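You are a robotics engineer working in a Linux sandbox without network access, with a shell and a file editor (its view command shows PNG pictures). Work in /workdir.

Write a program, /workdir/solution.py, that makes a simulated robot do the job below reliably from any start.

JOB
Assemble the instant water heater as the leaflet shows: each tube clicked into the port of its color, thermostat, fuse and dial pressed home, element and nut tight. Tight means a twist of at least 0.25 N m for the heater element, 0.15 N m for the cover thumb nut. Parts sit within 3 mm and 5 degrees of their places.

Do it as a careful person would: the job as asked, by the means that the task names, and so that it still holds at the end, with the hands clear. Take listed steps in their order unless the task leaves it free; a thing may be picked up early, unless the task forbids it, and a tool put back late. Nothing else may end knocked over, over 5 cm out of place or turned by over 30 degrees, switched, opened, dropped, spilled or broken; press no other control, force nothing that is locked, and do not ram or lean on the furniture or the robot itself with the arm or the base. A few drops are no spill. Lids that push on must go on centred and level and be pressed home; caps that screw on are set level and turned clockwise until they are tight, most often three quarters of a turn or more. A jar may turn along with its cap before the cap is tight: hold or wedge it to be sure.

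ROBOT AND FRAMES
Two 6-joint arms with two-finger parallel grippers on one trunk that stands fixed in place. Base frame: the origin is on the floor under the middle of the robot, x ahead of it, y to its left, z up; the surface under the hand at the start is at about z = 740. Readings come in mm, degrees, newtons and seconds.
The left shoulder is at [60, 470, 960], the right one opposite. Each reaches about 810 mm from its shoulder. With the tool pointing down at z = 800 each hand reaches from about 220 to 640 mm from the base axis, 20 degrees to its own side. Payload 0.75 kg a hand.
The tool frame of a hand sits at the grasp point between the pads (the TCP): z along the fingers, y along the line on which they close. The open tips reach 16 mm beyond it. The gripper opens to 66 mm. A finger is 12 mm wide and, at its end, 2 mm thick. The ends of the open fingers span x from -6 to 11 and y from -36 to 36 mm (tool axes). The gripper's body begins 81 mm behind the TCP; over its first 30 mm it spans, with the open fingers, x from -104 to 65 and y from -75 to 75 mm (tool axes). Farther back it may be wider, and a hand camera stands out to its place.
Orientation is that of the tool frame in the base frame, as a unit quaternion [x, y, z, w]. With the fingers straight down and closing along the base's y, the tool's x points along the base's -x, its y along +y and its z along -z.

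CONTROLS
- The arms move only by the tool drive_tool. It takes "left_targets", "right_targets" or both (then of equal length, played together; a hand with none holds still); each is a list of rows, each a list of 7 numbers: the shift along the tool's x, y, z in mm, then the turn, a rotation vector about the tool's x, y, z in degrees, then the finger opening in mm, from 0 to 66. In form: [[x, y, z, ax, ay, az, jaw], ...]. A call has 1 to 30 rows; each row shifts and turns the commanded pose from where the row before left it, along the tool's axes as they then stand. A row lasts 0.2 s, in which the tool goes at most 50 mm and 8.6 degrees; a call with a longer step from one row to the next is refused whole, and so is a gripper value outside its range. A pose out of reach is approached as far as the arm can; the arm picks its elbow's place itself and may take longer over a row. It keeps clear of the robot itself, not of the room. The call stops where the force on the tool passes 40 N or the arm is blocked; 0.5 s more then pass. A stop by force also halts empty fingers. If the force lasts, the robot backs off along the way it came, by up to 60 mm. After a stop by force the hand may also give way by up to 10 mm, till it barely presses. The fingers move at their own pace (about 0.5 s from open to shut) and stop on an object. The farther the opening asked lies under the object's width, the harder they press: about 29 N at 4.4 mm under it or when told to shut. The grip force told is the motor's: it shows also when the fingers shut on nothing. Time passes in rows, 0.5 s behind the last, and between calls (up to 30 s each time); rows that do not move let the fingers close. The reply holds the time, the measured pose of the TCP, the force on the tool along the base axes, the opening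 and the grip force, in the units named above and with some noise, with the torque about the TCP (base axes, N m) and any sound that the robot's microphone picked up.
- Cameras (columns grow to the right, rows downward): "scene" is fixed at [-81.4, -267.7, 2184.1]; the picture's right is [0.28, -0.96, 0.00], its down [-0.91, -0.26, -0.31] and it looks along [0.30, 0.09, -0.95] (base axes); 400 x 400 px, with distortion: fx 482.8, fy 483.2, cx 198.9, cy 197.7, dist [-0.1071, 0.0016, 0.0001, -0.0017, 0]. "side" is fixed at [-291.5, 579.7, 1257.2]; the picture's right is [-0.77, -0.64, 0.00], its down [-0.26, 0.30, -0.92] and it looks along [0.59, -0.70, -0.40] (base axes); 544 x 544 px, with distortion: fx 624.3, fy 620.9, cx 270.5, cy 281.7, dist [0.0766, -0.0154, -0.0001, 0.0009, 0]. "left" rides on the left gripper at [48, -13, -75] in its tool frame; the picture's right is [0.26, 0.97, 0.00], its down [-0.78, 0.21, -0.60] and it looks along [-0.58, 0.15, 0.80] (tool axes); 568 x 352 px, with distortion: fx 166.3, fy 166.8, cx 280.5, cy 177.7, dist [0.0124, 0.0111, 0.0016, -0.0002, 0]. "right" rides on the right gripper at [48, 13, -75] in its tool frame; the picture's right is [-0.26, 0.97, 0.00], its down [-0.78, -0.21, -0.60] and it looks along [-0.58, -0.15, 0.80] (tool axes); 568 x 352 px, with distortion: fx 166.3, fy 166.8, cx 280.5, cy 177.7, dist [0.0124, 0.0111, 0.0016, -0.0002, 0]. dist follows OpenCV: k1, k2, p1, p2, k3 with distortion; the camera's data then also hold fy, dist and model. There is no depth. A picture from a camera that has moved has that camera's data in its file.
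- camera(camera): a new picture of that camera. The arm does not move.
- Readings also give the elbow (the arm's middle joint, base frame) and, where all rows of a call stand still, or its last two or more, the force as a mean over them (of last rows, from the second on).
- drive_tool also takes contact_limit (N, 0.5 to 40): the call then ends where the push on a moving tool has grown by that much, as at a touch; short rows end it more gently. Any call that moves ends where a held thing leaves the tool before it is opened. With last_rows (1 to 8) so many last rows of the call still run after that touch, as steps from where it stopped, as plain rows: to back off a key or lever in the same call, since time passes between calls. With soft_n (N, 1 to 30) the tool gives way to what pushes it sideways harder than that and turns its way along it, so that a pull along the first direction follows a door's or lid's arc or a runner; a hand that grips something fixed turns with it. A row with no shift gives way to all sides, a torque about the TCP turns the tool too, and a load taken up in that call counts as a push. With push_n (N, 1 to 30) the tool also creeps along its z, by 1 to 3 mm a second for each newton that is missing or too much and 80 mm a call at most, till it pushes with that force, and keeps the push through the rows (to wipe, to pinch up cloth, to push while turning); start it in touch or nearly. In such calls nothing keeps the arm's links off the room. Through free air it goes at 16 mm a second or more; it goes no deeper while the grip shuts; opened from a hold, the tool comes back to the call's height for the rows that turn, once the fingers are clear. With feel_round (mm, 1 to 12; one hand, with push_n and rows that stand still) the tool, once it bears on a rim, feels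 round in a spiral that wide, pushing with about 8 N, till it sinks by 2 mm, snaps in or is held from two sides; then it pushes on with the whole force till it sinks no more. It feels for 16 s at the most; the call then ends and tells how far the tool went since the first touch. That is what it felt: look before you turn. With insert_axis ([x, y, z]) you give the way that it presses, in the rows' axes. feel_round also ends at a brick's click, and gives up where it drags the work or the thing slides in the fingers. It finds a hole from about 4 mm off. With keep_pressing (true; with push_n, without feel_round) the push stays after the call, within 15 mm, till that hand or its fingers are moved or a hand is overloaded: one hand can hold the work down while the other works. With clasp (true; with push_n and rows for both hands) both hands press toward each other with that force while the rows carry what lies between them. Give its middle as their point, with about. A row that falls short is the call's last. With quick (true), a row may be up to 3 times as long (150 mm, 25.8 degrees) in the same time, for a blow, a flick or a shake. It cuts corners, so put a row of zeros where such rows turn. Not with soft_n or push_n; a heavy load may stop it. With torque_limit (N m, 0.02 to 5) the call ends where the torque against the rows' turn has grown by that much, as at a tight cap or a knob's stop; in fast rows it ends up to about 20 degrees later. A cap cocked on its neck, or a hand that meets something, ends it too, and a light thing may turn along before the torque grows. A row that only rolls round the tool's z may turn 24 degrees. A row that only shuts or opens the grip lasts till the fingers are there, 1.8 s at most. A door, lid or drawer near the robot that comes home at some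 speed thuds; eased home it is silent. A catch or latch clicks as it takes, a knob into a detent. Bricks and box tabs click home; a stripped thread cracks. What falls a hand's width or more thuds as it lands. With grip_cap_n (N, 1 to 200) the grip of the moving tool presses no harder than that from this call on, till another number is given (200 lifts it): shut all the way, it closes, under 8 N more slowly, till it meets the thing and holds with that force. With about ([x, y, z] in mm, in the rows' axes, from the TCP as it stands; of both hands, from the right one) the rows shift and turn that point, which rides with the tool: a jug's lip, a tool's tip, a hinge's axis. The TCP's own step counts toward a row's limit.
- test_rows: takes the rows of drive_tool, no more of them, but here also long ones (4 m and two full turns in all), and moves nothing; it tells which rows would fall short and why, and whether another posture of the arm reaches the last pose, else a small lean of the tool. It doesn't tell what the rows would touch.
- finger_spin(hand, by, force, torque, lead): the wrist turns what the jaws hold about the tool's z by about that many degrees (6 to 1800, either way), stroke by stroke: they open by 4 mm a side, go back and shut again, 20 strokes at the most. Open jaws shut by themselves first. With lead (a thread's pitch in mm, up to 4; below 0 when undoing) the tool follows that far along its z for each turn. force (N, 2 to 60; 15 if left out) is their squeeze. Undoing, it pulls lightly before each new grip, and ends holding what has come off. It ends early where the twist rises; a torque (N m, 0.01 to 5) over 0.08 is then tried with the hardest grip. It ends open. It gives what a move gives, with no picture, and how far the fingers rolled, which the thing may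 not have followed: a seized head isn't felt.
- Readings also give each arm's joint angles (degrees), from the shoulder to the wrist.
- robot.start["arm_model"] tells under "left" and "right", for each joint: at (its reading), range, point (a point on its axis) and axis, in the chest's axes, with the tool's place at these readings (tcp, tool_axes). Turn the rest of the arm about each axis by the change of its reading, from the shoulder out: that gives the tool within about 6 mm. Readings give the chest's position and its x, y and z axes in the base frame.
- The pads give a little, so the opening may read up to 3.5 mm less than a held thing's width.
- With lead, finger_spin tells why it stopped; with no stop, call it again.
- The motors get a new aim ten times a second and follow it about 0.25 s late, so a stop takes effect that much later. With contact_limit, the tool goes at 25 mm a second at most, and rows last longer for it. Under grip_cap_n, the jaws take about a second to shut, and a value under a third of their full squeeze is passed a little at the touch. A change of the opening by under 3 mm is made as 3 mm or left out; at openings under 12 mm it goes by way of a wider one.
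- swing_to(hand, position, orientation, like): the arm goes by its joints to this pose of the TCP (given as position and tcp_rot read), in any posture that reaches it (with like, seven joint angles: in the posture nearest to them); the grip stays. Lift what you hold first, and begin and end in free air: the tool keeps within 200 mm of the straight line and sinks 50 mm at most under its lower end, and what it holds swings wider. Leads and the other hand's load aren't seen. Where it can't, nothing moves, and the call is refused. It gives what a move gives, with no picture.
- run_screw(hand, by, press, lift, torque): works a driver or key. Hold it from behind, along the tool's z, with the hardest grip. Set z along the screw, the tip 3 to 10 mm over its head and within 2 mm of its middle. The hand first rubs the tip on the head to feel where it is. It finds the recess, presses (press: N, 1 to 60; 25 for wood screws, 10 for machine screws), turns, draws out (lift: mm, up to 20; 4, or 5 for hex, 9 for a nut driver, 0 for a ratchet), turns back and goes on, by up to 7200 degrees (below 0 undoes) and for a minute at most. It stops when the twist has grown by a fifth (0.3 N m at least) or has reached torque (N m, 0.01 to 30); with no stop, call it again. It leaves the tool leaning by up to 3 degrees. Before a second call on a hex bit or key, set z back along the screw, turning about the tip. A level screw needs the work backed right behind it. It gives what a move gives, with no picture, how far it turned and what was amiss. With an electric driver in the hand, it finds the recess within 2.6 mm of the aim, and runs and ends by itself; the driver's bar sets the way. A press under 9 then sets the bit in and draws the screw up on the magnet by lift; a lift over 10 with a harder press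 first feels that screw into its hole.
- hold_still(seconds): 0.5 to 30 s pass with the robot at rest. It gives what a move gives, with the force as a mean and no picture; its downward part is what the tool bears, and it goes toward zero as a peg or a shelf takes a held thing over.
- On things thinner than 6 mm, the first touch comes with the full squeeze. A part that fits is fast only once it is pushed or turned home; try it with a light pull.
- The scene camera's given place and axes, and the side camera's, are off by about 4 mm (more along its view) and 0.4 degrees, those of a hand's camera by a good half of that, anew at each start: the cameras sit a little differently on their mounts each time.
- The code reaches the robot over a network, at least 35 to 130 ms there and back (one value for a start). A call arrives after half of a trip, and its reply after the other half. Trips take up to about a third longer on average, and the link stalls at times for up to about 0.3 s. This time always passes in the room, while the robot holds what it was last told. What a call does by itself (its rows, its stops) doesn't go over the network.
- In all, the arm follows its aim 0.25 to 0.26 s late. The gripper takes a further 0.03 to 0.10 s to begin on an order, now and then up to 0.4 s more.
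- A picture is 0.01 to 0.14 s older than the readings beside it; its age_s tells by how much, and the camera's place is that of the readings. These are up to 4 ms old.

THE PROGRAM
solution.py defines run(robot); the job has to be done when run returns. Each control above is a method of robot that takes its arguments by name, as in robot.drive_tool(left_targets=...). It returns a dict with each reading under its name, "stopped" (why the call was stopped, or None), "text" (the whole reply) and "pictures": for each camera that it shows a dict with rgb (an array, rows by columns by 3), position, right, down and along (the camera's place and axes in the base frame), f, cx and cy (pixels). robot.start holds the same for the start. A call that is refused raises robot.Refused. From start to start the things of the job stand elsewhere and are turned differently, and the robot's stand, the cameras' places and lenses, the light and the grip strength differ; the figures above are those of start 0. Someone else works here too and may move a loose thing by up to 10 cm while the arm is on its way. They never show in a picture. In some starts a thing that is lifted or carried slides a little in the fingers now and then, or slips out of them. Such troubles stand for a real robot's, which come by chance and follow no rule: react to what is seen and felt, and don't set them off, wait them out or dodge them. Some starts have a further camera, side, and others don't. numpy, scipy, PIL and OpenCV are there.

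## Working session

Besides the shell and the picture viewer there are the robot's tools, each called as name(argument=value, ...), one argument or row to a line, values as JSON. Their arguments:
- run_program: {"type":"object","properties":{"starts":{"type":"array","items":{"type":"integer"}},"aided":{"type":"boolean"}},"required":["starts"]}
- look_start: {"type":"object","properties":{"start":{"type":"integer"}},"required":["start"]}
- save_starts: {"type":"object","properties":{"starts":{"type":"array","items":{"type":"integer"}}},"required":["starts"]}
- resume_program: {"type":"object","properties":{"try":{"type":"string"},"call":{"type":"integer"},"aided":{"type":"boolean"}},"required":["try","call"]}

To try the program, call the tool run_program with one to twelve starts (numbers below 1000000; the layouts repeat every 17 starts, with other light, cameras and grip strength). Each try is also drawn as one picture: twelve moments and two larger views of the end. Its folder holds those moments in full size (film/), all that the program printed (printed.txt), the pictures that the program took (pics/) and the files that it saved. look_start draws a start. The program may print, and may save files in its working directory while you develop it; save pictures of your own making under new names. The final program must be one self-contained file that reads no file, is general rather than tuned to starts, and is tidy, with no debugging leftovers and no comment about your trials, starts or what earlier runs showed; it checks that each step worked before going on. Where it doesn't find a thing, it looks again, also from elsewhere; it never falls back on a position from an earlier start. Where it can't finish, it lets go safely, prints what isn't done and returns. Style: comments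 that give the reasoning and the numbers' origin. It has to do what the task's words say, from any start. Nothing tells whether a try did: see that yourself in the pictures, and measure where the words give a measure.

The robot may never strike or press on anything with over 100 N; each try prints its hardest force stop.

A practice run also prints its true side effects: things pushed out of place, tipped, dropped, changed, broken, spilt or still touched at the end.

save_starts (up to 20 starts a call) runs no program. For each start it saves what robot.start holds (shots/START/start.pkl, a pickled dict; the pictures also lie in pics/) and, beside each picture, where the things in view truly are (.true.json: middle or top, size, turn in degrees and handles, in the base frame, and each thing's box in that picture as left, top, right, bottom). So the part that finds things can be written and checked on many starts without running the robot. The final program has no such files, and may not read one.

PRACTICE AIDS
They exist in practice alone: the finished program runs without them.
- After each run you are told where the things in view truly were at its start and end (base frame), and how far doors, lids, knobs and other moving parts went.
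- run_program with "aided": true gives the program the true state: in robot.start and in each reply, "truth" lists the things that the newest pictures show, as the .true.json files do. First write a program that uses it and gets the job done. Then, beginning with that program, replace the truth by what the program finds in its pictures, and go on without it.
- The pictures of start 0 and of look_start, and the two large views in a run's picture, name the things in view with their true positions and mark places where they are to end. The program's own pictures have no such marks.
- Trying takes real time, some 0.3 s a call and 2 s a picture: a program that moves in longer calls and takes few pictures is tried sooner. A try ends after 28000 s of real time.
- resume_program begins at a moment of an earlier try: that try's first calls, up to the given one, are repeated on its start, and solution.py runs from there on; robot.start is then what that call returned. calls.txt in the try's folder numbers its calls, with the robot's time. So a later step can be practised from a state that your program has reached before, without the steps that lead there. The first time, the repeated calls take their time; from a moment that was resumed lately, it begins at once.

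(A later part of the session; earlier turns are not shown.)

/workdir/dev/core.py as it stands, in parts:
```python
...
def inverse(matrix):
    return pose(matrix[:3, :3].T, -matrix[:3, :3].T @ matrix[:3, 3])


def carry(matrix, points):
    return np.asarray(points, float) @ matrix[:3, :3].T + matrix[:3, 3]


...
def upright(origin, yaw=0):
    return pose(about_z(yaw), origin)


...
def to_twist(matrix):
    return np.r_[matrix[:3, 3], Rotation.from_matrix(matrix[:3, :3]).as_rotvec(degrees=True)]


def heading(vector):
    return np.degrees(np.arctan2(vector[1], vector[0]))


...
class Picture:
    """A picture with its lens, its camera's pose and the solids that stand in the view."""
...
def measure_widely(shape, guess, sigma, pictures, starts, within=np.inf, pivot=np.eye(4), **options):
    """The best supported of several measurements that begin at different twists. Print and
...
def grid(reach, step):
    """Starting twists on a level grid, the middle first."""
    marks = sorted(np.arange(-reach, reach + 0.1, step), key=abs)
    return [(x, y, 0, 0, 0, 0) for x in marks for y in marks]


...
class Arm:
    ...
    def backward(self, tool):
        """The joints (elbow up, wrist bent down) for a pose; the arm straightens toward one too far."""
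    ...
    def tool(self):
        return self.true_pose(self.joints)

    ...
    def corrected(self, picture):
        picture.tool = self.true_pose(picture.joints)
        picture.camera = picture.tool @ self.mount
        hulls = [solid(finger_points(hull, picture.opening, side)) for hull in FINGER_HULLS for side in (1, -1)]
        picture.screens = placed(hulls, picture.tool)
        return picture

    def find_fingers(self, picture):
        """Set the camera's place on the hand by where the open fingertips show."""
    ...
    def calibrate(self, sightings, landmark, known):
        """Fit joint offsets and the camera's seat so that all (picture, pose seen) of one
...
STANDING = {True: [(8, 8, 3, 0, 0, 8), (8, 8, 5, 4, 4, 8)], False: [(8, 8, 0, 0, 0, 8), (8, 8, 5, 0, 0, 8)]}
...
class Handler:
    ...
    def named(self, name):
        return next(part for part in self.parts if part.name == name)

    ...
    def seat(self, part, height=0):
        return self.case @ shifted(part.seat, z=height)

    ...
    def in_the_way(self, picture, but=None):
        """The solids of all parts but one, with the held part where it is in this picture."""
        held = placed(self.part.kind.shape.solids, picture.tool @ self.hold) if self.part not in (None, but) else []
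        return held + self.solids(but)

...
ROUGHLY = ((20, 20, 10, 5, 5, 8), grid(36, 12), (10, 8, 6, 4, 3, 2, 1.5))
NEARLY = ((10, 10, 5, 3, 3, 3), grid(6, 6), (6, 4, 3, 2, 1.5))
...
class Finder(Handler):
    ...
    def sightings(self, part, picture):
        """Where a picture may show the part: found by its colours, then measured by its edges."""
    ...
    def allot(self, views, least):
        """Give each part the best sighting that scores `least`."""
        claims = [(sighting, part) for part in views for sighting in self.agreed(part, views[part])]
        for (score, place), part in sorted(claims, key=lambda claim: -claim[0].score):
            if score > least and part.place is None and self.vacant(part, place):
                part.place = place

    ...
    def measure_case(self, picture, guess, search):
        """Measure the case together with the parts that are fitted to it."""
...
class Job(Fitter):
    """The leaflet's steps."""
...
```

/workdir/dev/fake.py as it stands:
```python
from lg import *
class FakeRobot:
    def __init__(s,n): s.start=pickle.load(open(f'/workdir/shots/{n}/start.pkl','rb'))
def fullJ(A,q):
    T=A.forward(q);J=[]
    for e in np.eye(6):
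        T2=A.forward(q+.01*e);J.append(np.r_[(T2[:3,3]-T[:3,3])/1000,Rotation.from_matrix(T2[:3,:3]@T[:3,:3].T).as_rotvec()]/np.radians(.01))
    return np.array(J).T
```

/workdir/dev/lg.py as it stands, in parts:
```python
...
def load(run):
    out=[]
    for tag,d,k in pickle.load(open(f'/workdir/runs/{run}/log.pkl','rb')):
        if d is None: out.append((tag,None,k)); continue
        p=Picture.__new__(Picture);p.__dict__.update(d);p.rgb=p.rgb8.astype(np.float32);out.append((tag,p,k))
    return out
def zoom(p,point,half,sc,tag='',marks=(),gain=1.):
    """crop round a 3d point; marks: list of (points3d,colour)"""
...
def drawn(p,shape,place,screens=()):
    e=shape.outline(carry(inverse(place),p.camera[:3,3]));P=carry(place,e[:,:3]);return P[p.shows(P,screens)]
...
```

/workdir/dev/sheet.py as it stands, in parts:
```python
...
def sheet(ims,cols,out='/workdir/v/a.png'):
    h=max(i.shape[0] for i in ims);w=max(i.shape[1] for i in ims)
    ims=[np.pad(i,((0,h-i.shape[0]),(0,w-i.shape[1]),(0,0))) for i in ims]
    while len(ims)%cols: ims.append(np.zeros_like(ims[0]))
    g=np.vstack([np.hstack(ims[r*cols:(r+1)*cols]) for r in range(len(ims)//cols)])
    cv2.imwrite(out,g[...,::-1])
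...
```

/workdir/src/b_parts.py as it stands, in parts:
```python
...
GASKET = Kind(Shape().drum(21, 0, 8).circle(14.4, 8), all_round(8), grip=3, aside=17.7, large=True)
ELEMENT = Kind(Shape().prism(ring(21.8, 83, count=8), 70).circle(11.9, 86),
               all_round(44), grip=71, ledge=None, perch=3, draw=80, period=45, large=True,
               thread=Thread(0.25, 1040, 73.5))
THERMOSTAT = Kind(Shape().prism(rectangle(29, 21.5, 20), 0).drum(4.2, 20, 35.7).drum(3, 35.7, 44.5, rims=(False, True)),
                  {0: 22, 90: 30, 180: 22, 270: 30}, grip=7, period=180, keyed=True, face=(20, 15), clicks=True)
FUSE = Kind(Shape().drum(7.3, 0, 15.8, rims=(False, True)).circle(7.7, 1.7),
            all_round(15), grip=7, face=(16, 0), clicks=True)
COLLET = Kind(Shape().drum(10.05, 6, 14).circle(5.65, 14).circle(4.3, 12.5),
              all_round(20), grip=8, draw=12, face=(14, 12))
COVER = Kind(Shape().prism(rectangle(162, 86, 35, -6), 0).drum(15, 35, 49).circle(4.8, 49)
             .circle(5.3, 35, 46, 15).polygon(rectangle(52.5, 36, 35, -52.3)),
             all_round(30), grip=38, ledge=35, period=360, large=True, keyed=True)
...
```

```bash
cd /workdir; cat src/d_arm.py; cat dev/dbg.py; cat dev/mk.sh
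```

```text
# ---------------------------------------------------------------- the arms

# The fingers as a hand's camera shows them (tool axes; y from the pad outward): the tip's
# two corners and the edges that run back from them, then the hulls of tip and root.
TIP_Z, TIP_FRONT, TIP_BACK = 16.0, 8.9, -1.3
FINGER_EDGES = [((TIP_FRONT, 0, TIP_Z), (TIP_BACK, 0, 15.8)),
                ((TIP_BACK, 0, 15.8), (-11.6, 2.8, -14.7)),
                ((TIP_FRONT, 0.6, TIP_Z), (12.3, 7.4, 0.3))]
FINGER_HULLS = [[(TIP_FRONT, 0, TIP_Z), (TIP_FRONT, 0.7, TIP_Z), (TIP_BACK, 0, TIP_Z), (TIP_BACK, 0.7, TIP_Z),
                 (19, 5, -39), (21, 25, -40), (-27, 7, -59), (-27, 32, -59)],
                [(19, 5, -39), (27, 7, -47), (32, 7, -55), (19, 29, -39), (27, 29, -47), (32, 29, -55),
                 (-27, 7, -59), (-27, 36, -59), (20, 7, -72), (20, 36, -72)]]
OPEN = 66

PINCH = np.array([3.0, 0, TIP_Z])      # where a part's axis crosses the fingertips: well within their width

# Newton metres a degree of each joint's spring, from the force readings while pressing.
STIFFNESS = np.array([1.15, 4.2, 4.0, 0.8, 0.7, 0.39])
SHOULDER, ELBOW, WRIST, ROLL = np.eye(6)[[1, 2, 4, 5]]
UPRIGHT = -8.0                         # the shoulder's angle with the elbow just ahead of it


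def finger_points(points, opening, side):
    return (np.array(points, float) + [0, opening / 2, 0]) * [1, side, 1]


@functools.cache
def hand_points(opening):
    """Points on the fingers (7 mm apart at most), the camera and the gripper's body (10 mm)."""
    tip, root = np.array(FINGER_HULLS[0]), np.array(FINGER_HULLS[1])
    back = [(1 - up) * ((1 - across) * tip[1] + across * tip[3]) + up * ((1 - across) * tip[5] + across * tip[7])
            for up in np.linspace(0, 1, 13) for across in np.linspace(0, 1, 2 + int(6 * up))]
    fingers = [finger_points(np.vstack([tip, root, back]), opening, side) for side in (1, -1)]
    body = [(x, y, -81) for x in np.linspace(-104, 65, 18) for y in np.linspace(-75, 75, 16)]
    rim = [(x, y, -111) for x, y, _ in body if x in (-104, 65) or abs(y) == 75]
    camera = [(x, y, -66) for x in (36, 46, 56, 65) for y in np.linspace(-30, 30, 7)]
    return np.vstack([*fingers, body, rim, camera])


class Ears:
    """Counts the clicks of parts going home, less the pops of parts coming loose again."""

    def __init__(self):
        self.clicks = 0

    def listen(self, reply):
        sounds = re.findall(r"\b(?:snap|pop)\b", reply["text"])
        self.clicks += sounds.count("snap") - sounds.count("pop")


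class Arm:
    """One arm. Goals are true poses of the tool: `offsets` and `base` turn readings into them.

    The joints run from the shoulder out: waist, shoulder, elbow, forearm roll, wrist, tool roll.
    """

    def __init__(self, robot, side, ears):
        self.robot, self.side, self.ears = robot, side, ears
        model = robot.start["arm_model"][side]
        points = np.array(model["point"])
        self.shoulder = points[1] + robot.start["chest position"]
        upper = points[3] - points[1]
        self.lengths = [np.linalg.norm(v) for v in (upper, points[5] - points[3], model["tcp"] - points[5])]
        # The upper arm is cranked: it leans this much when the shoulder reads zero.
        outward = (points[5] - points[1])[:2] / np.linalg.norm((points[5] - points[1])[:2])
        self.crank = np.degrees(np.arctan2(upper[:2] @ outward, upper[2])) - model["at"][1]
        self.limits = np.delete(model["range"], 2, 0)
        self.offsets, self.base = np.zeros(6), np.zeros(3)
        self.jaw, self.parked, self.fingers_seen = OPEN, False, False
        self.note(robot.start)
        self.aim = self.joints.copy()
        tool = pose(np.transpose(model["tool_axes"]), np.add(model["tcp"], robot.start["chest position"]))
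        camera = Picture(robot.start["pictures"][side]).camera
        self.mount = self.read_mount = from_twist(to_twist(inverse(tool) @ camera))

    # ---- kinematics

    def forward(self, joints):
        waist = about_z(joints[0])
        forearm = waist @ about_y(joints[1] + joints[2])
        axes = forearm @ about_z(joints[3]) @ about_y(joints[4]) @ about_z(joints[5])
        links = np.array([(waist @ about_y(joints[1] + self.crank))[:, 2], forearm[:, 2], axes[:, 2]])
        return pose(axes, self.shoulder + self.lengths @ links)

    def backward(self, tool):
        """The joints (elbow up, wrist bent down) for a pose; the arm straightens toward one too far."""
        upper, fore, hand = self.lengths
        wrist = tool[:3, 3] - hand * tool[:3, 2] - self.shoulder
        reach = min(np.linalg.norm(wrist), upper + fore)
        bend = np.arccos(np.clip((reach ** 2 - upper ** 2 - fore ** 2) / (2 * upper * fore), -1, 1))
        rise = np.arctan2(np.hypot(*wrist[:2]), wrist[2]) - np.arctan2(fore * np.sin(bend), upper + fore * np.cos(bend))
        rest = (about_z(heading(wrist)) @ about_y(np.degrees(rise + bend))).T @ tool[:3, :3]
        return np.array([heading(wrist), np.degrees(rise) - self.crank, np.degrees(bend) + self.crank,
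                         heading(rest[:, 2]), np.degrees(np.arccos(np.clip(rest[2, 2], -1, 1))),
                         heading(rest[2] * [-1, 1, 0])])

    def true_pose(self, joints):
        return shifted(self.forward(joints + self.offsets), *self.base)

    def joints_for(self, tool):
        return self.backward(shifted(tool, *-self.base)) - self.offsets

    def bend(self, tool):
        """How far the elbow is short of straight at this pose."""
        return self.joints_for(tool)[2] - self.crank

    def reaches(self, tool, bend=16):
        """Whether the pose leaves the joints room, and the elbow ahead of the shoulder and `bend` short of straight."""
        joints = self.joints_for(tool)
        room = np.minimum(joints - self.limits[:, 0], self.limits[:, 1] - joints)
        return room.min() > 5 and joints[1] > UPRIGHT and joints[2] - self.crank > bend and joints[4] > 10

    def jacobian(self, joints, point=(0, 0, 0)):
        """How a point of the tool moves (mm) for a degree of each joint."""
        here = carry(self.true_pose(joints), point)
        return np.array([carry(self.true_pose(joints + step), point) - here for step in 0.01 * np.eye(6)]).T / 0.01

    @property
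    def tool(self):
        return self.true_pose(self.joints)

    # ---- moving

    def note(self, reply):
        self.reply = reply
        axes = Rotation.from_quat(reply[self.side + "_tcp_rot"]).as_matrix()
        self.joints = self.backward(pose(axes, reply[self.side + "_position"]))
        self.opening = reply[self.side + "_grip_width"]
        self.ears.listen(reply)

    def call(self, control, **arguments):
        try:
            self.note(control(**arguments))
        except self.robot.Refused as refusal:
            raise Stopped(f"a move was refused ({refusal})") from refusal

    def slack(self, joints):
        """How far an aim leads its joint at rest, and half the band in which friction holds the
        joint still. Both are from moves to and fro; they grow with the weight a joint bears."""
        upper, fore = np.sin(np.radians([joints[1] + self.crank, joints[1] + joints[2]]))
        hand = self.forward(joints * [0, 1, 1, 1, 1, 1])[0, 2]
        shoulder, elbow = 0.8 * upper + 0.66 * fore + 0.2 * hand, 0.78 * fore + 0.35 * hand
        return (np.array([0, -shoulder, -elbow, 0, 0.1, 0]),
                np.array([0.33, 0.6 * max(shoulder, 0.5), 0.42, 0.16, 0.16, 0.25]))

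    def send(self, aims):
        """Play one row to each of these joint aims."""
        poses = [self.forward(joints) for joints in [self.aim, *aims]]
        rows = [[*to_twist(inverse(a) @ b).tolist(), float(self.jaw)] for a, b in zip(poses, poses[1:])]
        for first in range(0, len(rows), 30):
            self.call(self.robot.drive_tool, **{self.side + "_targets": rows[first:first + 30]})
            if self.reply["stopped"] or "out of reach" in self.reply["text"]:
                self.aim = self.joints.copy()
                raise Stopped(self.reply["stopped"] or "a pose was out of reach")
        self.aim = np.array(aims[-1])

    def take_over(self):
        """Rows count from the commanded pose, so set that to one that is known."""
        tool = shifted(self.forward(self.joints), z=5)
        self.call(self.robot.swing_to, hand=self.side, position=tool[:3, 3].tolist(),
                  orientation=Rotation.from_matrix(tool[:3, :3]).as_quat().tolist(),
                  like=self.reply[self.side + "_joint angles"])
        self.aim = self.backward(tool)

    def follow(self, path, pace):
        """Run along closely spaced joint angles at up to `pace` mm a row, easing in and out.

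        On the way each aim leads its joint by the friction band, so that all joints start
        together; at the end it goes back to the band's middle.
        """
        path = np.array(path)
        steps = np.array([to_twist(inverse(self.forward(a)) @ self.forward(b)) for a, b in zip(path, path[1:])])
        # A row may turn 8.6 degrees; the eased profile peaks at 1.5 times its mean.
        rows = np.r_[0, np.cumsum(np.maximum(np.linalg.norm(steps[:, :3], axis=1) / pace,
                                             np.linalg.norm(steps[:, 3:], axis=1) / 6.5) + 1e-6)]
        shares = np.linspace(0, 1, int(1.5 * rows[-1]) + 4)
        shares = shares ** 2 * (3 - 2 * shares)
        timed = np.array([np.interp(rows[-1] * shares, rows, column) for column in path.T]).T
        going = np.clip(np.diff(timed, axis=0) / np.diff(shares)[:, None] / 0.4, -1, 1)
        aims = [joints + lead + way * band
                for joints, way in zip(timed[1:], going) for lead, band in [self.slack(joints)]]
        self.send(aims + [aims[-1], path[-1] + self.slack(path[-1])[0]])

    def line(self, start, goal):
        """Joint angles that take the TCP straight from the joints `start` to the pose `goal`."""
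        begin = self.true_pose(start)
        turn = Rotation.from_matrix(begin[:3, :3].T @ goal[:3, :3]).as_rotvec()
        return [self.joints_for(pose(begin[:3, :3] @ cv2.Rodrigues(share * turn)[0],
                                     begin[:3, 3] + share * (goal - begin)[:3, 3]))
                for share in np.linspace(0, 1, 12)]

    def slide(self, z, pace=8):
        """Straight up or down."""
        self.follow(self.line(self.joints, shifted(self.tool, z=z)), pace)

    def raised(self, joints, height):
        """The joints with the shoulder alone turned so that the tool stands that much higher."""
        return joints + SHOULDER * height / self.jacobian(joints)[2, 1]

    def over(self, joints, points, level):
        """The joints raised, if need be, till the tool's points clear `level`.

        The shoulder does it until the upper arm is upright and then the elbow, for an elbow
        that goes behind the shoulder can meet what hangs on the wall.
        """
        for _ in range(5):
            missing = max(0, level - carry(self.true_pose(joints), points)[:, 2].min())
            way = SHOULDER if joints[1] > UPRIGHT else ELBOW - WRIST
            joints = joints + way * min(missing, 100) / (self.jacobian(joints)[2] @ way)
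            joints[1] = max(joints[1], UPRIGHT)
        return joints

    def travel(self, goal, points, level):
        """Up till the tool's points clear `level`, across, and down to the joints `goal`."""
        start, end = self.over(self.joints, points, level), self.over(goal, points, level)
        across = [self.over(joints, points, level) for joints in np.linspace(start, end, 16)]
        for leg in (np.linspace(self.joints, start, 4), across, np.linspace(end, goal, 4)):
            if np.abs(leg[0] - leg[-1]).max() > 0.3:
                self.follow(leg, 35)

    def nudge(self, step):
        """Turn the wrist's light joints by `step`, in swings that die away and so shake their friction out."""
        swing = np.array([0, 0, 0, 0.3, -0.3, 0.4])
        self.send([self.aim + np.r_[0, 0, 0, step] + swing * size for size in (1.5, -1.5, 1, -1, 0)])

    def dip(self, depth):
        """Go down (or up) by the shoulder alone, while friction keeps the other joints where they are.

        From rest this takes up only most of the friction and so falls short; going on, it is exact.
        """
        lead, band = self.slack(self.joints)
        taken = np.sign(depth) * (self.aim - self.joints - lead)[1]
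        start = self.aim + SHOULDER * np.sign(depth) * max(0, 0.6 * band[1] - taken)
        way = self.raised(self.joints, -depth) - self.joints
        shares = np.linspace(0, 1, int(abs(depth) / 3) + 3)[1:]
        self.send([start + way * share * (2 - share) for share in shares])

    def circle(self, point, radius, turns=2):
        """Let the wrist's aim lead a point of the tool round a level circle while it bears on something.

        The shaking lets the elbow give way to the load, about 4 N, so its aim makes up for that.
        """
        middle = self.aim + ELBOW * self.torques(self.joints, 4, point) / STIFFNESS
        shares = np.linspace(0, 1, 7 * turns + 3)[1:]
        spots = radius * np.minimum(1, 6 * np.minimum(shares, 1 - shares)) * np.exp(2j * np.pi * (turns + 0.3) * shares)
        self.send([middle + self.bent(point, [spot.real, spot.imag]) for spot in spots] + [self.aim])

    def torques(self, joints, force, point):
        """The joints' torques that press a point of the tool straight down with `force`."""
        return -force * np.degrees(self.jacobian(joints, point)[2]) / 1000

    def bent(self, point, shift):
        """The step of the wrist's two joints that moves a point of the tool by a level shift."""
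        return np.r_[0, 0, 0, np.linalg.solve(self.jacobian(self.joints, point)[:2, 3:5], shift), 0]

    def pushing(self, joints, force, point):
        """The aim with which the springs press a point of the tool straight down with `force`."""
        lead, band = self.slack(joints)
        wound = self.torques(joints, force, point) / STIFFNESS
        return joints + lead + wound + np.clip(wound, -band, band)

    def ease(self, aim, rows=6):
        self.send(np.linspace(self.aim, aim, rows + 1)[1:])

    def roll(self, angle):
        """Turn the tool about the line through PINCH. Only the wrist takes part."""
        angles = np.linspace(0, angle, int(abs(angle) / 6.5) + 3)[1:]
        strays = [carry(self.true_pose(self.joints + ROLL * turn), PINCH) - carry(self.tool, PINCH) for turn in angles]
        self.send([self.aim + ROLL * turn + self.bent(PINCH, -stray[:2]) for turn, stray in zip(angles, strays)])

    def relax(self):
        """Take all load off the springs."""
        self.ease(self.joints + self.slack(self.joints)[0], 4)

    def grip(self, opening):
        self.jaw = min(opening, OPEN)
        self.send([self.aim] * 2)

    # ---- looking

    def look(self):
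        picture = Picture(self.robot.camera(camera=self.side)["pictures"][self.side])
        # The camera's pose is given with more digits than the tool's.
        self.joints = picture.joints = self.backward(picture.camera @ inverse(self.read_mount))
        picture.opening = self.opening
        return self.corrected(picture)

    def corrected(self, picture):
        picture.tool = self.true_pose(picture.joints)
        picture.camera = picture.tool @ self.mount
        hulls = [solid(finger_points(hull, picture.opening, side)) for hull in FINGER_HULLS for side in (1, -1)]
        picture.screens = placed(hulls, picture.tool)
        return picture

    def find_fingers(self, picture):
        """Set the camera's place on the hand by where the open fingertips show."""
        tips = Shape()
        tips.edges = np.vstack([segment(*finger_points(edge, picture.opening, side), spacing=1)
                                for edge in FINGER_EDGES for side in (1, -1)])
        picture.screens = []
        starts = [(x, y, 0, 0, 0, 0) for x in (-4, 0, 4) for y in (-3, 0, 3)]
        match = measure_widely(tips, picture.tool, (4, 4, 4, 0, 0, 0), [picture], starts, spans=(6, 4, 3, 2, 1.5))
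        if match.support > 0.7:
            self.mount, self.fingers_seen = inverse(match.place) @ picture.camera, True
        self.corrected(picture)

    def calibrate(self, sightings, landmark, known):
        """Fit joint offsets and the camera's seat so that all (picture, pose seen) of one
        upright thing agree. Returns that thing's pose, which stays as it is if `known`."""
        seen = [(picture.joints, inverse(picture.camera) @ place) for picture, place in sightings]
        mount = self.mount

        def adopt(values):
            self.offsets, self.base, self.mount = values[:6], values[6:9], mount @ from_twist(values[9:15])
            return landmark @ upright(values[15:18], values[18])

        # What is likely beforehand: the wrist is off by degrees, the strong joints by less;
        # the fingertips fix the camera's place to 0.3 mm and the task gives its turn.
        likely = np.r_[0.7, 0.7, 0.7, 3, 3, 4, 3, 3, 1, [0.3] * 3, [0.3] * 3,
                       [0.01] * 4 if known else [30, 30, 0.01, 30]]

        def errors(values):
            thing = adopt(values)
            twists = [to_twist(inverse(thing) @ self.true_pose(joints) @ self.mount @ place) for joints, place in seen]
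            return np.r_[np.ravel(np.array(twists) / ([0.6] * 3 + [0.2] * 3)), values / likely]

        result = least_squares(errors, np.r_[self.offsets, self.base, np.zeros(10)], loss="soft_l1", f_scale=2)
        return adopt(result.x)


import pickle, time, traceback
np.set_printoptions(suppress=True, linewidth=200, precision=2)
LOG = [];SAID=[]
def say(*a): SAID.append(' '.join(map(str,a)))
print=say
def truth(reply, name):
    return [t for t in reply.get("truth", []) if t["name"] == name]
def tpose(t, z=None):
    return upright([t["centre"][0], t["centre"][1], t["foot_top_z"][0] if z is None else z], t["yaw"])
def keep(tag, pic, **k):
    pic.rgb8 = pic.__dict__.get('rgb8',pic.rgb.astype("uint8")); d = dict(pic.__dict__); del d["rgb"];d.pop("tinted",0)
    LOG.append((tag, d, k))
def dump():
    pickle.dump(LOG, open("log.pkl", "wb"))
def state(tag,arm,**k):
    r=arm.reply;s=arm.side
    LOG.append((tag,None,dict(k,side=s,aim=arm.aim.copy(),q=arm.joints.copy(),F=np.array(r.get(s+'_mean force',r[s+'_force'])),M=np.array(r[s+'_wrist_torque']),tool=arm.tool,open=arm.opening,gf=r[s+'_gripper_force'],jr=np.delete(r[s+'_joint angles'],2),pos=np.array(r[s+'_position']),quat=np.array(r[s+'_tcp_rot']),text=extra(r),t=r['t'],stopped=r['stopped'])))
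def extra(r):
    return ' | '.join(l for l in r['text'].split('\n') if not l.startswith(('t:','left_','right_','chest','left joints','right joints','stops so')))[:300]
def _wrap(cls,name):
    f=getattr(cls,name)
    def g(self,*a,**k):
        q0=self.joints.copy()
        try: return f(self,*a,**k)
        finally: state(name,self,q0=q0,goal=a[0] if name in('nudge','dip') else (a[0][-1] if name=='follow' else None))
    setattr(cls,name,g)
for _n in('follow','circle','roll','nudge','dip','ease','grip'): _wrap(Arm,_n)
_note=Arm.note
def note(self,reply):
    _note(self,reply)
    if extra(reply) and reply['t']>0 and extra(reply)!='heard: snap': say('   !',round(reply['t']),extra(reply))
Arm.note=note
TN={'gasket':'heater gasket','fuse':'thermal fuse','thermostat':'thermostat','element':'heater element','thumb nut':'cover thumb nut','dial':'thermostat dial','white tube':'white vent tube','blue tube':'blue inlet tube','red tube':'red outlet tube','cover':'wiring cover'}
def tilt(P): return Rotation.from_matrix(P[:3,:3]@about_z(-heading(P[:3,0]))).as_rotvec(degrees=True)[:2]

_look=Arm.look
def look(self):
    self.pic=_look(self);return self.pic
Arm.look=look
_ss=Handler.see_standing
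def ss(self,pic,part,reach):
    pl=part.place
    try: _ss(self,pic,part,reach)
    except Trouble as e:
        keep('lost',pic,name=part.name,place=pl);raise
    keep('standing',pic,name=part.name,place=part.place)
Handler.see_standing=ss
def rel(H,arm,part):
    P=inverse(H.case)@arm.tool@H.hold;return P[:3,3]-part.seat[:3,3],tilt(P)
_sh=Handler.see_held
def sh(self,arm,pic):
    ok=_sh(self,arm,pic);keep('held' if ok else 'heldlost',pic,case=self.case,name=self.part.name,place=pic.tool@self.hold)
    if not ok: TR.append('?')
    return ok
Handler.see_held=sh
_sc=Handler.see_case
def sc(self,pic):
    try: _sc(self,pic)
    except Trouble:
        keep('caselost',pic,case=self.case);raise
Handler.see_case=sc
_se=Fitter.in_seat
def se(self,pic,part):
    pl=_se(self,pic,part);ok=pl is not None;keep('seated' if ok else 'unseated',pic,case=self.case,name=part.name,place=pl if ok else self.seat(part))
    if not ok: TR.append('u')
    return pl
Fitter.in_seat=se
_st=Fitter.stroke
def st(self,arm,angle,twist,torques):
    r=_st(self,arm,angle,twist,torques);part=self.named('element' if twist>.2 else 'thumb nut')
    LOG.append(('stroke',None,dict(t=arm.reply['t'],name=part.name,turned=part.turned+r[0],torques=(100*np.array(torques[-10:])).astype(int),z=carry(arm.tool,PINCH)[2])));return r
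Fitter.stroke=st
_la=Finder.look_at
def la(self,spot):
    pic=_la(self,spot)
    if pic: keep('over',pic,case=self.case)
    return pic
Finder.look_at=la
_si=Fitter.slide_in
TR=[]
def si(self,arm,yaw,*r):
    a=rel(self,arm,self.part)[0];ok=_si(self,arm,yaw,*r);b=rel(self,arm,self.part)[0];TR.append('+' if ok else '-')
    LOG.append(('trial',None,dict(t=arm.reply['t'],name=self.part.name,a=a,b=b,ok=ok,F=arm.reply[arm.side+'_force'][2],lean=self.carrying.lean)));return ok
Fitter.slide_in=si
_in=Job.install
def inst(self,part):
    try: _in(self,part)
    except Trouble:
        say('   t',now(self),''.join(TR),[l.split(' in ')[-1] for l in traceback.format_exc().split('\n') if 'File' in l and ' in g' not in l][1:]);TR.clear();raise
    tr=''.join(TR);say('%s:%s%d%s%s'%(part.name[:3],self.carrying.arm.side[0],self.carrying.lean,tr,'t%d'%part.turned if part.turned else 'c' if part.fast else '%.1f'%self.height(part)));TR.clear()
    LOG.append(('done',None,dict(t=now(self),name=part.name)))
Job.install=inst
def now(H): return round(max(H.left.reply['t'],H.right.reply['t']))
_run=run
def run(robot):
    try: main(robot)
    except Exception:
        say(''.join(l[-60:]+';' for l in traceback.format_exc().split('\n') if 'File' in l and ' in g' not in l).replace('  File "solution.py", line',''),traceback.format_exc().split('\n')[-2][:150])
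    dump();open('say.txt','w').write('\n'.join(SAID))
#!/bin/bash
cd /workdir
if [ "$1" = final ]; then cat src/[a-z]_*.py > solution.py; else cat src/[a-z]_*.py dev/dbg.py dev/${1:-exp}.py > solution.py; fi
python3 -m py_compile solution.py && cat src/[a-z]_*.py > dev/core.py
```

```bash
cd /workdir; ls shots | tr '\n' ' '; cat dev/full.py dev/res2.py dev/mkres.py; cat dev/vw.py
```

```text
0 1 10 11 12 13 14 15 16 2 24 3 4 5 54 6 7 8 9 
def main(robot): _run(robot)

class Proxy:
    def __init__(s,r,start): s.r,s.start=r,start
    def __getattr__(s,n): return getattr(s.r,n)
def main(robot):
    cfg=pickle.load(open('/workdir/dev/res.pkl','rb'))
    job=Job(Proxy(robot,pickle.load(open(f"/workdir/shots/{cfg['start']}/start.pkl",'rb'))))
    for arm in(job.left,job.right):
        arm.offsets,arm.base,arm.mount=cfg[arm.side];arm.fingers_seen=True;arm.note(robot.start);arm.aim=arm.joints.copy()
    job.case=cfg['case']
    for part in job.parts:
        if part.name in cfg['loose']: part.place=cfg['loose'][part.name]
        else:
            part.place,part.fitted=job.seat(part),True;part.fast=part.caught=bool(part.kind.clicks or part.kind.thread)
    job.ears.clicks=job.clicks_due();job.left.parked=cfg['side']!='left';job.right.parked=cfg['side']!='right'
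    job.carrying=Plan(0,job.right,0,0,0)
    for arm in(job.left,job.right): arm.take_over()
    try:
        for n in cfg['todo']: job.persist(job.named(n),job.install);job.mend()
    except GivenUp: say('gave up')
    job.leave()

def trial(job):
    arm=job.right;part=job.named('collet for the white port');part.fitted=False
    plan=job.best_plan(part,job.seat(part),22)
    def goal(): return shifted(upright(part.place[:3,3],heading(job.case[:3,0])),z=2)@holding(COLLET,plan.turn,plan.lean)
    arm.jaw=38;job.straddle(arm,part,goal,True)
    def rep(tag): say(tag,arm.reply['t'],carry(arm.tool,PINCH).round(1),arm.opening,arm.reply['right_gripper_force'],arm.reply['right_force'],extra(arm.reply)[:50])
    rep('open')
    try: arm.grip(0)
    except Stopped: pass
    rep('shut');arm.jaw=0
    for k in range(5):
        try: arm.send([arm.raised(arm.joints,12)+arm.slack(arm.joints)[0]-SHOULDER*.8]*2);rep('up');break
        except Stopped: rep('stopped')
    keep('x',arm.look(),name=part.name)
    try:
        arm.take_over();arm.slide(25);rep('high');keep('x',arm.look(),name=part.name)
    except Trouble as e: rep('stopped')
    raise GivenUp
Job.persist=lambda self,part,step: trial(self)
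Job.leave=lambda self:None
from fake import *
run,tmax,side=sys.argv[1],float(sys.argv[2]),sys.argv[3];n=int(run.split('start')[1])
L=load(run);R=FakeRobot(n);cfg=dict(start=n,side=side);t=0;st={'left':[],'right':[]};mount={};s=None
for tag,p,k in L:
    if p is None: t=k['t']
    if t>tmax: break
    if 'q' in k:
        s=k['side']
        if t>100: st[s].append((k['q'],k['tool']))
    if p is not None and p.tool is not None and t>100: mount[s]=inverse(p.tool)@p.camera
    if k.get('case') is not None: cfg['case']=k['case']
for s in st:
    A=Arm(R,s,Ears());S=st[s][-200::5]
    def err(v):
        A.offsets,A.base=v[:6],v[6:];return np.ravel([to_twist(inverse(T)@A.true_pose(q)) for q,T in S])
    r=least_squares(err,np.zeros(9));print(s,r.x,abs(r.fun).max());cfg[s]=(r.x[:6],r.x[6:],mount[s])
cfg['loose']=eval(sys.argv[4]);cfg['todo']=list(cfg['loose'])
pickle.dump(cfg,open('res.pkl','wb'))
from fake import *
KN={p.name:p.kind for p in all_parts()}
def view(run,sel=None,half=90,sc=2.1,cols=4,out='/workdir/v/a.png',marks=True):
    ims=[]
    for i,(tag,p,k) in enumerate(load(run)):
        if p is None or (sel and not sel(i,tag,k)): continue
        mk=[];scr=[]
        if k.get('place') is not None and k.get('name'):
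            sh=KN[k['name']].shape;mk.append((drawn(p,sh,k['place']),(0,255,0)));scr=placed(sh.solids,k['place'])
        if k.get('case') is not None: mk.append((drawn(p,CASE,k['case'],scr),(255,0,255)))
        ims.append(zoom(p,carry(p.tool,[0,0,22]),half,sc,f"{i} {tag} {k.get('name')}"[:34],mk if marks else (),1.2))
    sheet(ims,cols,out)
if __name__=='__main__': view(sys.argv[1])
```

save_starts(
  starts=[53,58],
)

```text
shots/53: start.pkl, pics/000_scene.true.json, pics/000_right.true.json, pics/000_left.true.json, pics/000_side.true.json
shots/58: start.pkl, pics/000_scene.true.json, pics/000_right.true.json, pics/000_left.true.json, pics/000_side.true.json
```

```bash
cd /workdir/dev; cat fake.py; cat > off.py <<'E'
from fake import *
import json
def raw(run,n,side):
    d=json.load(open(f'/workdir/runs/{run}/pics/{n:03d}_{side}.json'));d['rgb']=cv2.imread(f'/workdir/runs/{run}/pics/{n:03d}_{side}.png')[...,::-1]
    return d
def pic(arm,run,n,opening=66):
    p=Picture(raw(run,n,arm.side));p.joints=arm.backward(p.camera@inverse(arm.read_mount));p.opening=opening;return arm.corrected(p)
def calibrated(run,case,ns):
    J=Job(FakeRobot(int(run.split('start')[1])));J.case=case
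    for arm in (J.right,J.left):
        S=[]
        for n in ns[arm.side]:
            p=pic(arm,run,n)
            if not arm.fingers_seen: arm.find_fingers(p)
            m=J.measure_case(p,J.case,NEARLY if S else ROUGHLY)
            if m.support>.5:
                S.append((p,m.place));J.case=arm.calibrate(S,J.case,known=arm is J.left)
        print(arm.side,len(S),arm.offsets,J.case[:3,3],heading(J.case[:3,0]))
    return J
E
cat > t58.py <<'E'
from off import *
run='039_start58'
J=calibrated(run,upright((453,-33,880),-17),dict(right=[22,25,28,32,35,37],left=[42,44,47,50,52]))
for p in J.parts:
    if p.kind in (GASKET,ELEMENT,THERMOSTAT,FUSE,COLLET): p.place,p.fitted=J.seat(p),True
c=J.named('cover');ims=[]
for a,b,n in ((901,906,909),(919,921,924),(942,944,947)):
    c.place=None;views={}
    for k in (a,b):
        p=pic(J.right,run,k);p.spot=p.tool[:2,3];p.reach=210;views[p]=J.sightings(c,p)
        print(k,[(round(s.score,2),s.place[:3,3].round(),round(heading(s.place[:3,0]))) for s in views[p] if s.score>.2])
    J.allot({c:views},.3);print('->',c.place[:3,3],heading(c.place[:3,0]))
    p=pic(J.right,run,n,48)
    screens=J.in_the_way(p,c)
    for sigma in STANDING[True]:
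        m=measure_widely(COVER.shape,c.place,sigma,[p],grid(8,4),12,screens=screens);print(n,m.support,m.count,m.place[:3,3],heading(m.place[:3,0]),to_twist(inverse(c.place)@m.place))
    ims.append(zoom(p,carry(p.tool,[0,0,40]),150,2,str(n),[(drawn(p,COVER.shape,m.place),(0,255,0)),(drawn(p,COVER.shape,c.place),(255,0,0))],1.2))
sheet(ims,3,'/workdir/v/a.png')
E
python3 t58.py
```

```text
from lg import *
class FakeRobot:
    def __init__(s,n): s.start=pickle.load(open(f'/workdir/shots/{n}/start.pkl','rb'))
def fullJ(A,q):
    T=A.forward(q);J=[]
    for e in np.eye(6):
        T2=A.forward(q+.01*e);J.append(np.r_[(T2[:3,3]-T[:3,3])/1000,Rotation.from_matrix(T2[:3,:3]@T[:3,:3].T).as_rotvec()]/np.radians(.01))
    return np.array(J).T
right 6 [-0.    0.07 -0.3   2.42  1.18 -2.59] [444.71 -26.01 880.  ] -16.19899285158186
left 5 [ 0.75 -0.15  0.12 -0.79  1.41  1.5 ] [444.71 -26.01 880.  ] -16.200406488704054
901 [(np.float64(0.35), array([371., -47., 880.]), 34)]
906 [(np.float64(0.81), array([383., -40., 880.]), 28)]
-> [382.9  -39.52 880.  ] 28.40585183094514
909 0.25510204081632654 294 [389.76 -35.3  883.01] 28.441987514736258 [ 8.04  0.45  3.01 -0.    0.    0.04]
909 0.265625 320 [381.28 -40.74 879.46] 28.16628806022997 [-2.01 -0.31 -0.54 -1.06  1.22 -0.23]
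919 [(np.float64(0.31), array([369., -48., 880.]), 27)]
921 [(np.float64(0.85), array([383., -40., 880.]), 28)]Traceback (most recent call last):
  File "/workdir/dev/t58.py", line 12, in <module>
    J.allot({c:views},.3);print('->',c.place[:3,3],heading(c.place[:3,0]))
                                     ~~~~~~~^^^^^^
TypeError: 'NoneType' object is not subscriptable
```

```bash
cd /workdir/dev; cat > t58.py <<'E'
from off import *
run='039_start58'
J=calibrated(run,upright((453,-33,880),-17),dict(right=[22,25,28,32,35,37],left=[42,44,47,50,52]))
for p in J.parts:
    if p.kind in (GASKET,ELEMENT,THERMOSTAT,FUSE,COLLET): p.place,p.fitted=J.seat(p),True
c=J.named('cover');ims=[]
P=upright((383,-40,880),28.4)
for n in (906,909,924,932,947,954):
    p=pic(J.right,run,n,66 if n==906 else 48)
    c.place=P;screens=J.in_the_way(p,c)
    m=measure_widely(COVER.shape,P,(8,8,8,6,6,8),[p],[(x,y,z,0,0,0) for x in(-6,0,6) for y in (-6,0,6) for z in(0,8,16)],screens=screens,spans=(8,6,4,3,2,1.5));print(n,m.support,m.count,to_twist(inverse(P)@m.place))
    ims.append(zoom(p,carry(P,[0,0,40]),150,1.5,str(n),[(drawn(p,COVER.shape,m.place),(0,255,0)),(drawn(p,COVER.shape,P),(255,0,0))],1.0))
sheet(ims,3,'/workdir/v/a.png')
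E
python3 t58.py
```

```text
right 6 [-0.    0.07 -0.3   2.42  1.18 -2.59] [444.71 -26.01 880.  ] -16.19899285158186
left 5 [ 0.75 -0.15  0.12 -0.79  1.41  1.5 ] [444.71 -26.01 880.  ] -16.200406488704054
906 0.4871060171919771 349 [-3.81  1.39 17.3  -0.4   5.97 -0.18]
909 0.3614864864864865 296 [-8.45  0.64 19.3  -1.62  0.94 -0.33]
924 0.34069400630914826 317 [ 1.26  0.47  6.62 -0.57 -3.79  0.4 ]
932 0.40892193308550184 269 [-7.97  3.28 17.86 -1.14 -0.3  -1.79]
947 0.3758169934640523 306 [-4.37  0.56 11.67 -1.06 -4.79 -0.11]
954 0.27564102564102566 312 [ 5.05  2.06  9.83 -3.75 -1.07 -1.71]
```

View /workdir/v/a.png

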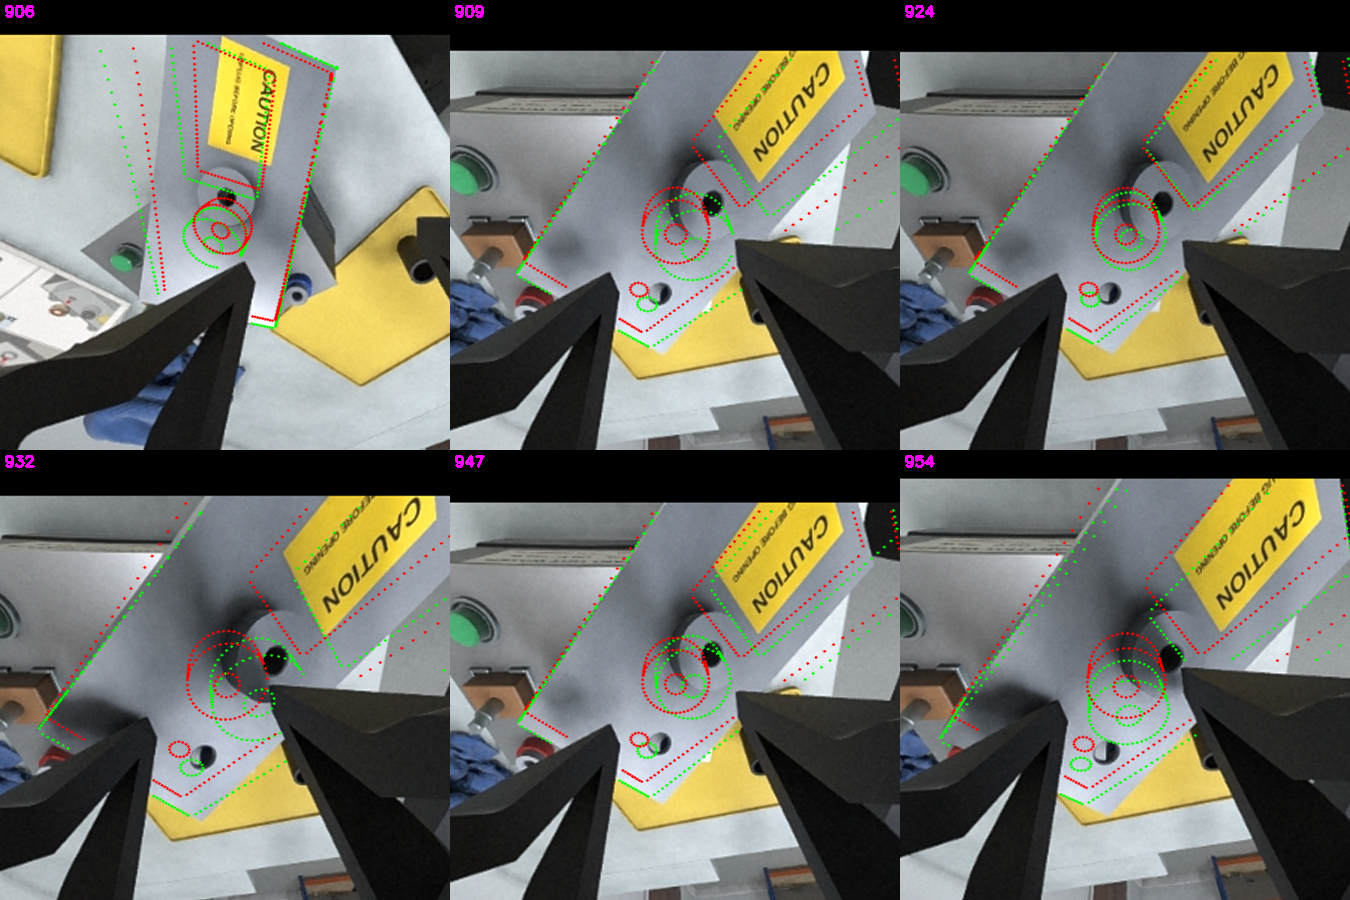

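```bash
cd /workdir/dev; cat > t58b.py <<'E'
from off import *
import core
run='039_start58'
J=calibrated(run,upright((453,-33,880),-17),dict(right=[22,25,28,32,35,37],left=[42,44,47,50,52]))
for p in J.parts:
    if p.kind in (GASKET,ELEMENT,THERMOSTAT,FUSE,COLLET): p.place,p.fitted=J.seat(p),True
c=J.named('cover');ims=[]
mw=core.measure_widely
def spy(shape,place,*a,**k):
    m=mw(shape,place,*a,**k)
    if m.support>.3: print('  guess',place[:3,3],heading(place[:3,0]),'->',m.place[:3,3],heading(m.place[:3,0]),to_twist(inverse(place)@m.place),m.support);spy.m=m
    return m
core.measure_widely=spy
for k in (901,906,919,921,944):
    p=pic(J.right,run,k);p.spot=p.tool[:2,3];p.reach=210;print(k);J.sightings(c,p)
    ims.append(zoom(p,carry(spy.m.place,[0,0,40]),150,1.5,str(k),[(drawn(p,COVER.shape,spy.m.place),(0,255,0))],1.0))
sheet(ims,3,'/workdir/v/a.png')
E
python3 t58b.py
```

```text
right 6 [-0.    0.07 -0.3   2.42  1.18 -2.59] [444.71 -26.01 880.  ] -16.19899285158186
left 5 [ 0.75 -0.15  0.12 -0.79  1.41  1.5 ] [444.71 -26.01 880.  ] -16.200406488704054
901
  guess [366.96 -46.34 880.  ] 35.0 -> [371.1  -46.61 878.68] 33.573460545177326 [ 3.24 -2.6  -1.32 -2.91 -6.77 -1.59] 0.5466666666666666
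906
  guess [363.75 -48.69 880.  ] 20.0 -> [382.9  -39.52 882.81] 28.40585183094514 [ 21.14   2.07   2.81   0.03 -24.5    7.9 ] 0.9614035087719298
  guess [358.75   3.81 744.  ] 80.0 -> [359.8   10.95 744.56] 82.20525404771888 [ 7.22  0.2   0.56 -2.81  1.08  2.23] 0.3181818181818182
919
  guess [364.18 -50.11 880.  ] 25.000000000000004 -> [369.36 -48.23 881.17] 27.433818619245187 [ 5.49 -0.49  1.17 -3.5  -5.86  2.25] 0.4393305439330544
921
  guess [362.59 -49.38 880.  ] 20.0 -> [382.85 -39.76 882.6 ] 28.38462571652362 [ 22.33   2.11   2.6    0.04 -24.46   7.88] 0.9676258992805755
944
  guess [362.48 -48.67 880.  ] 25.000000000000004 -> [383.13 -39.5  882.58] 28.235157797115637 [ 22.59  -0.42   2.58  -1.17 -24.16   2.79] 0.9680851063829787
```

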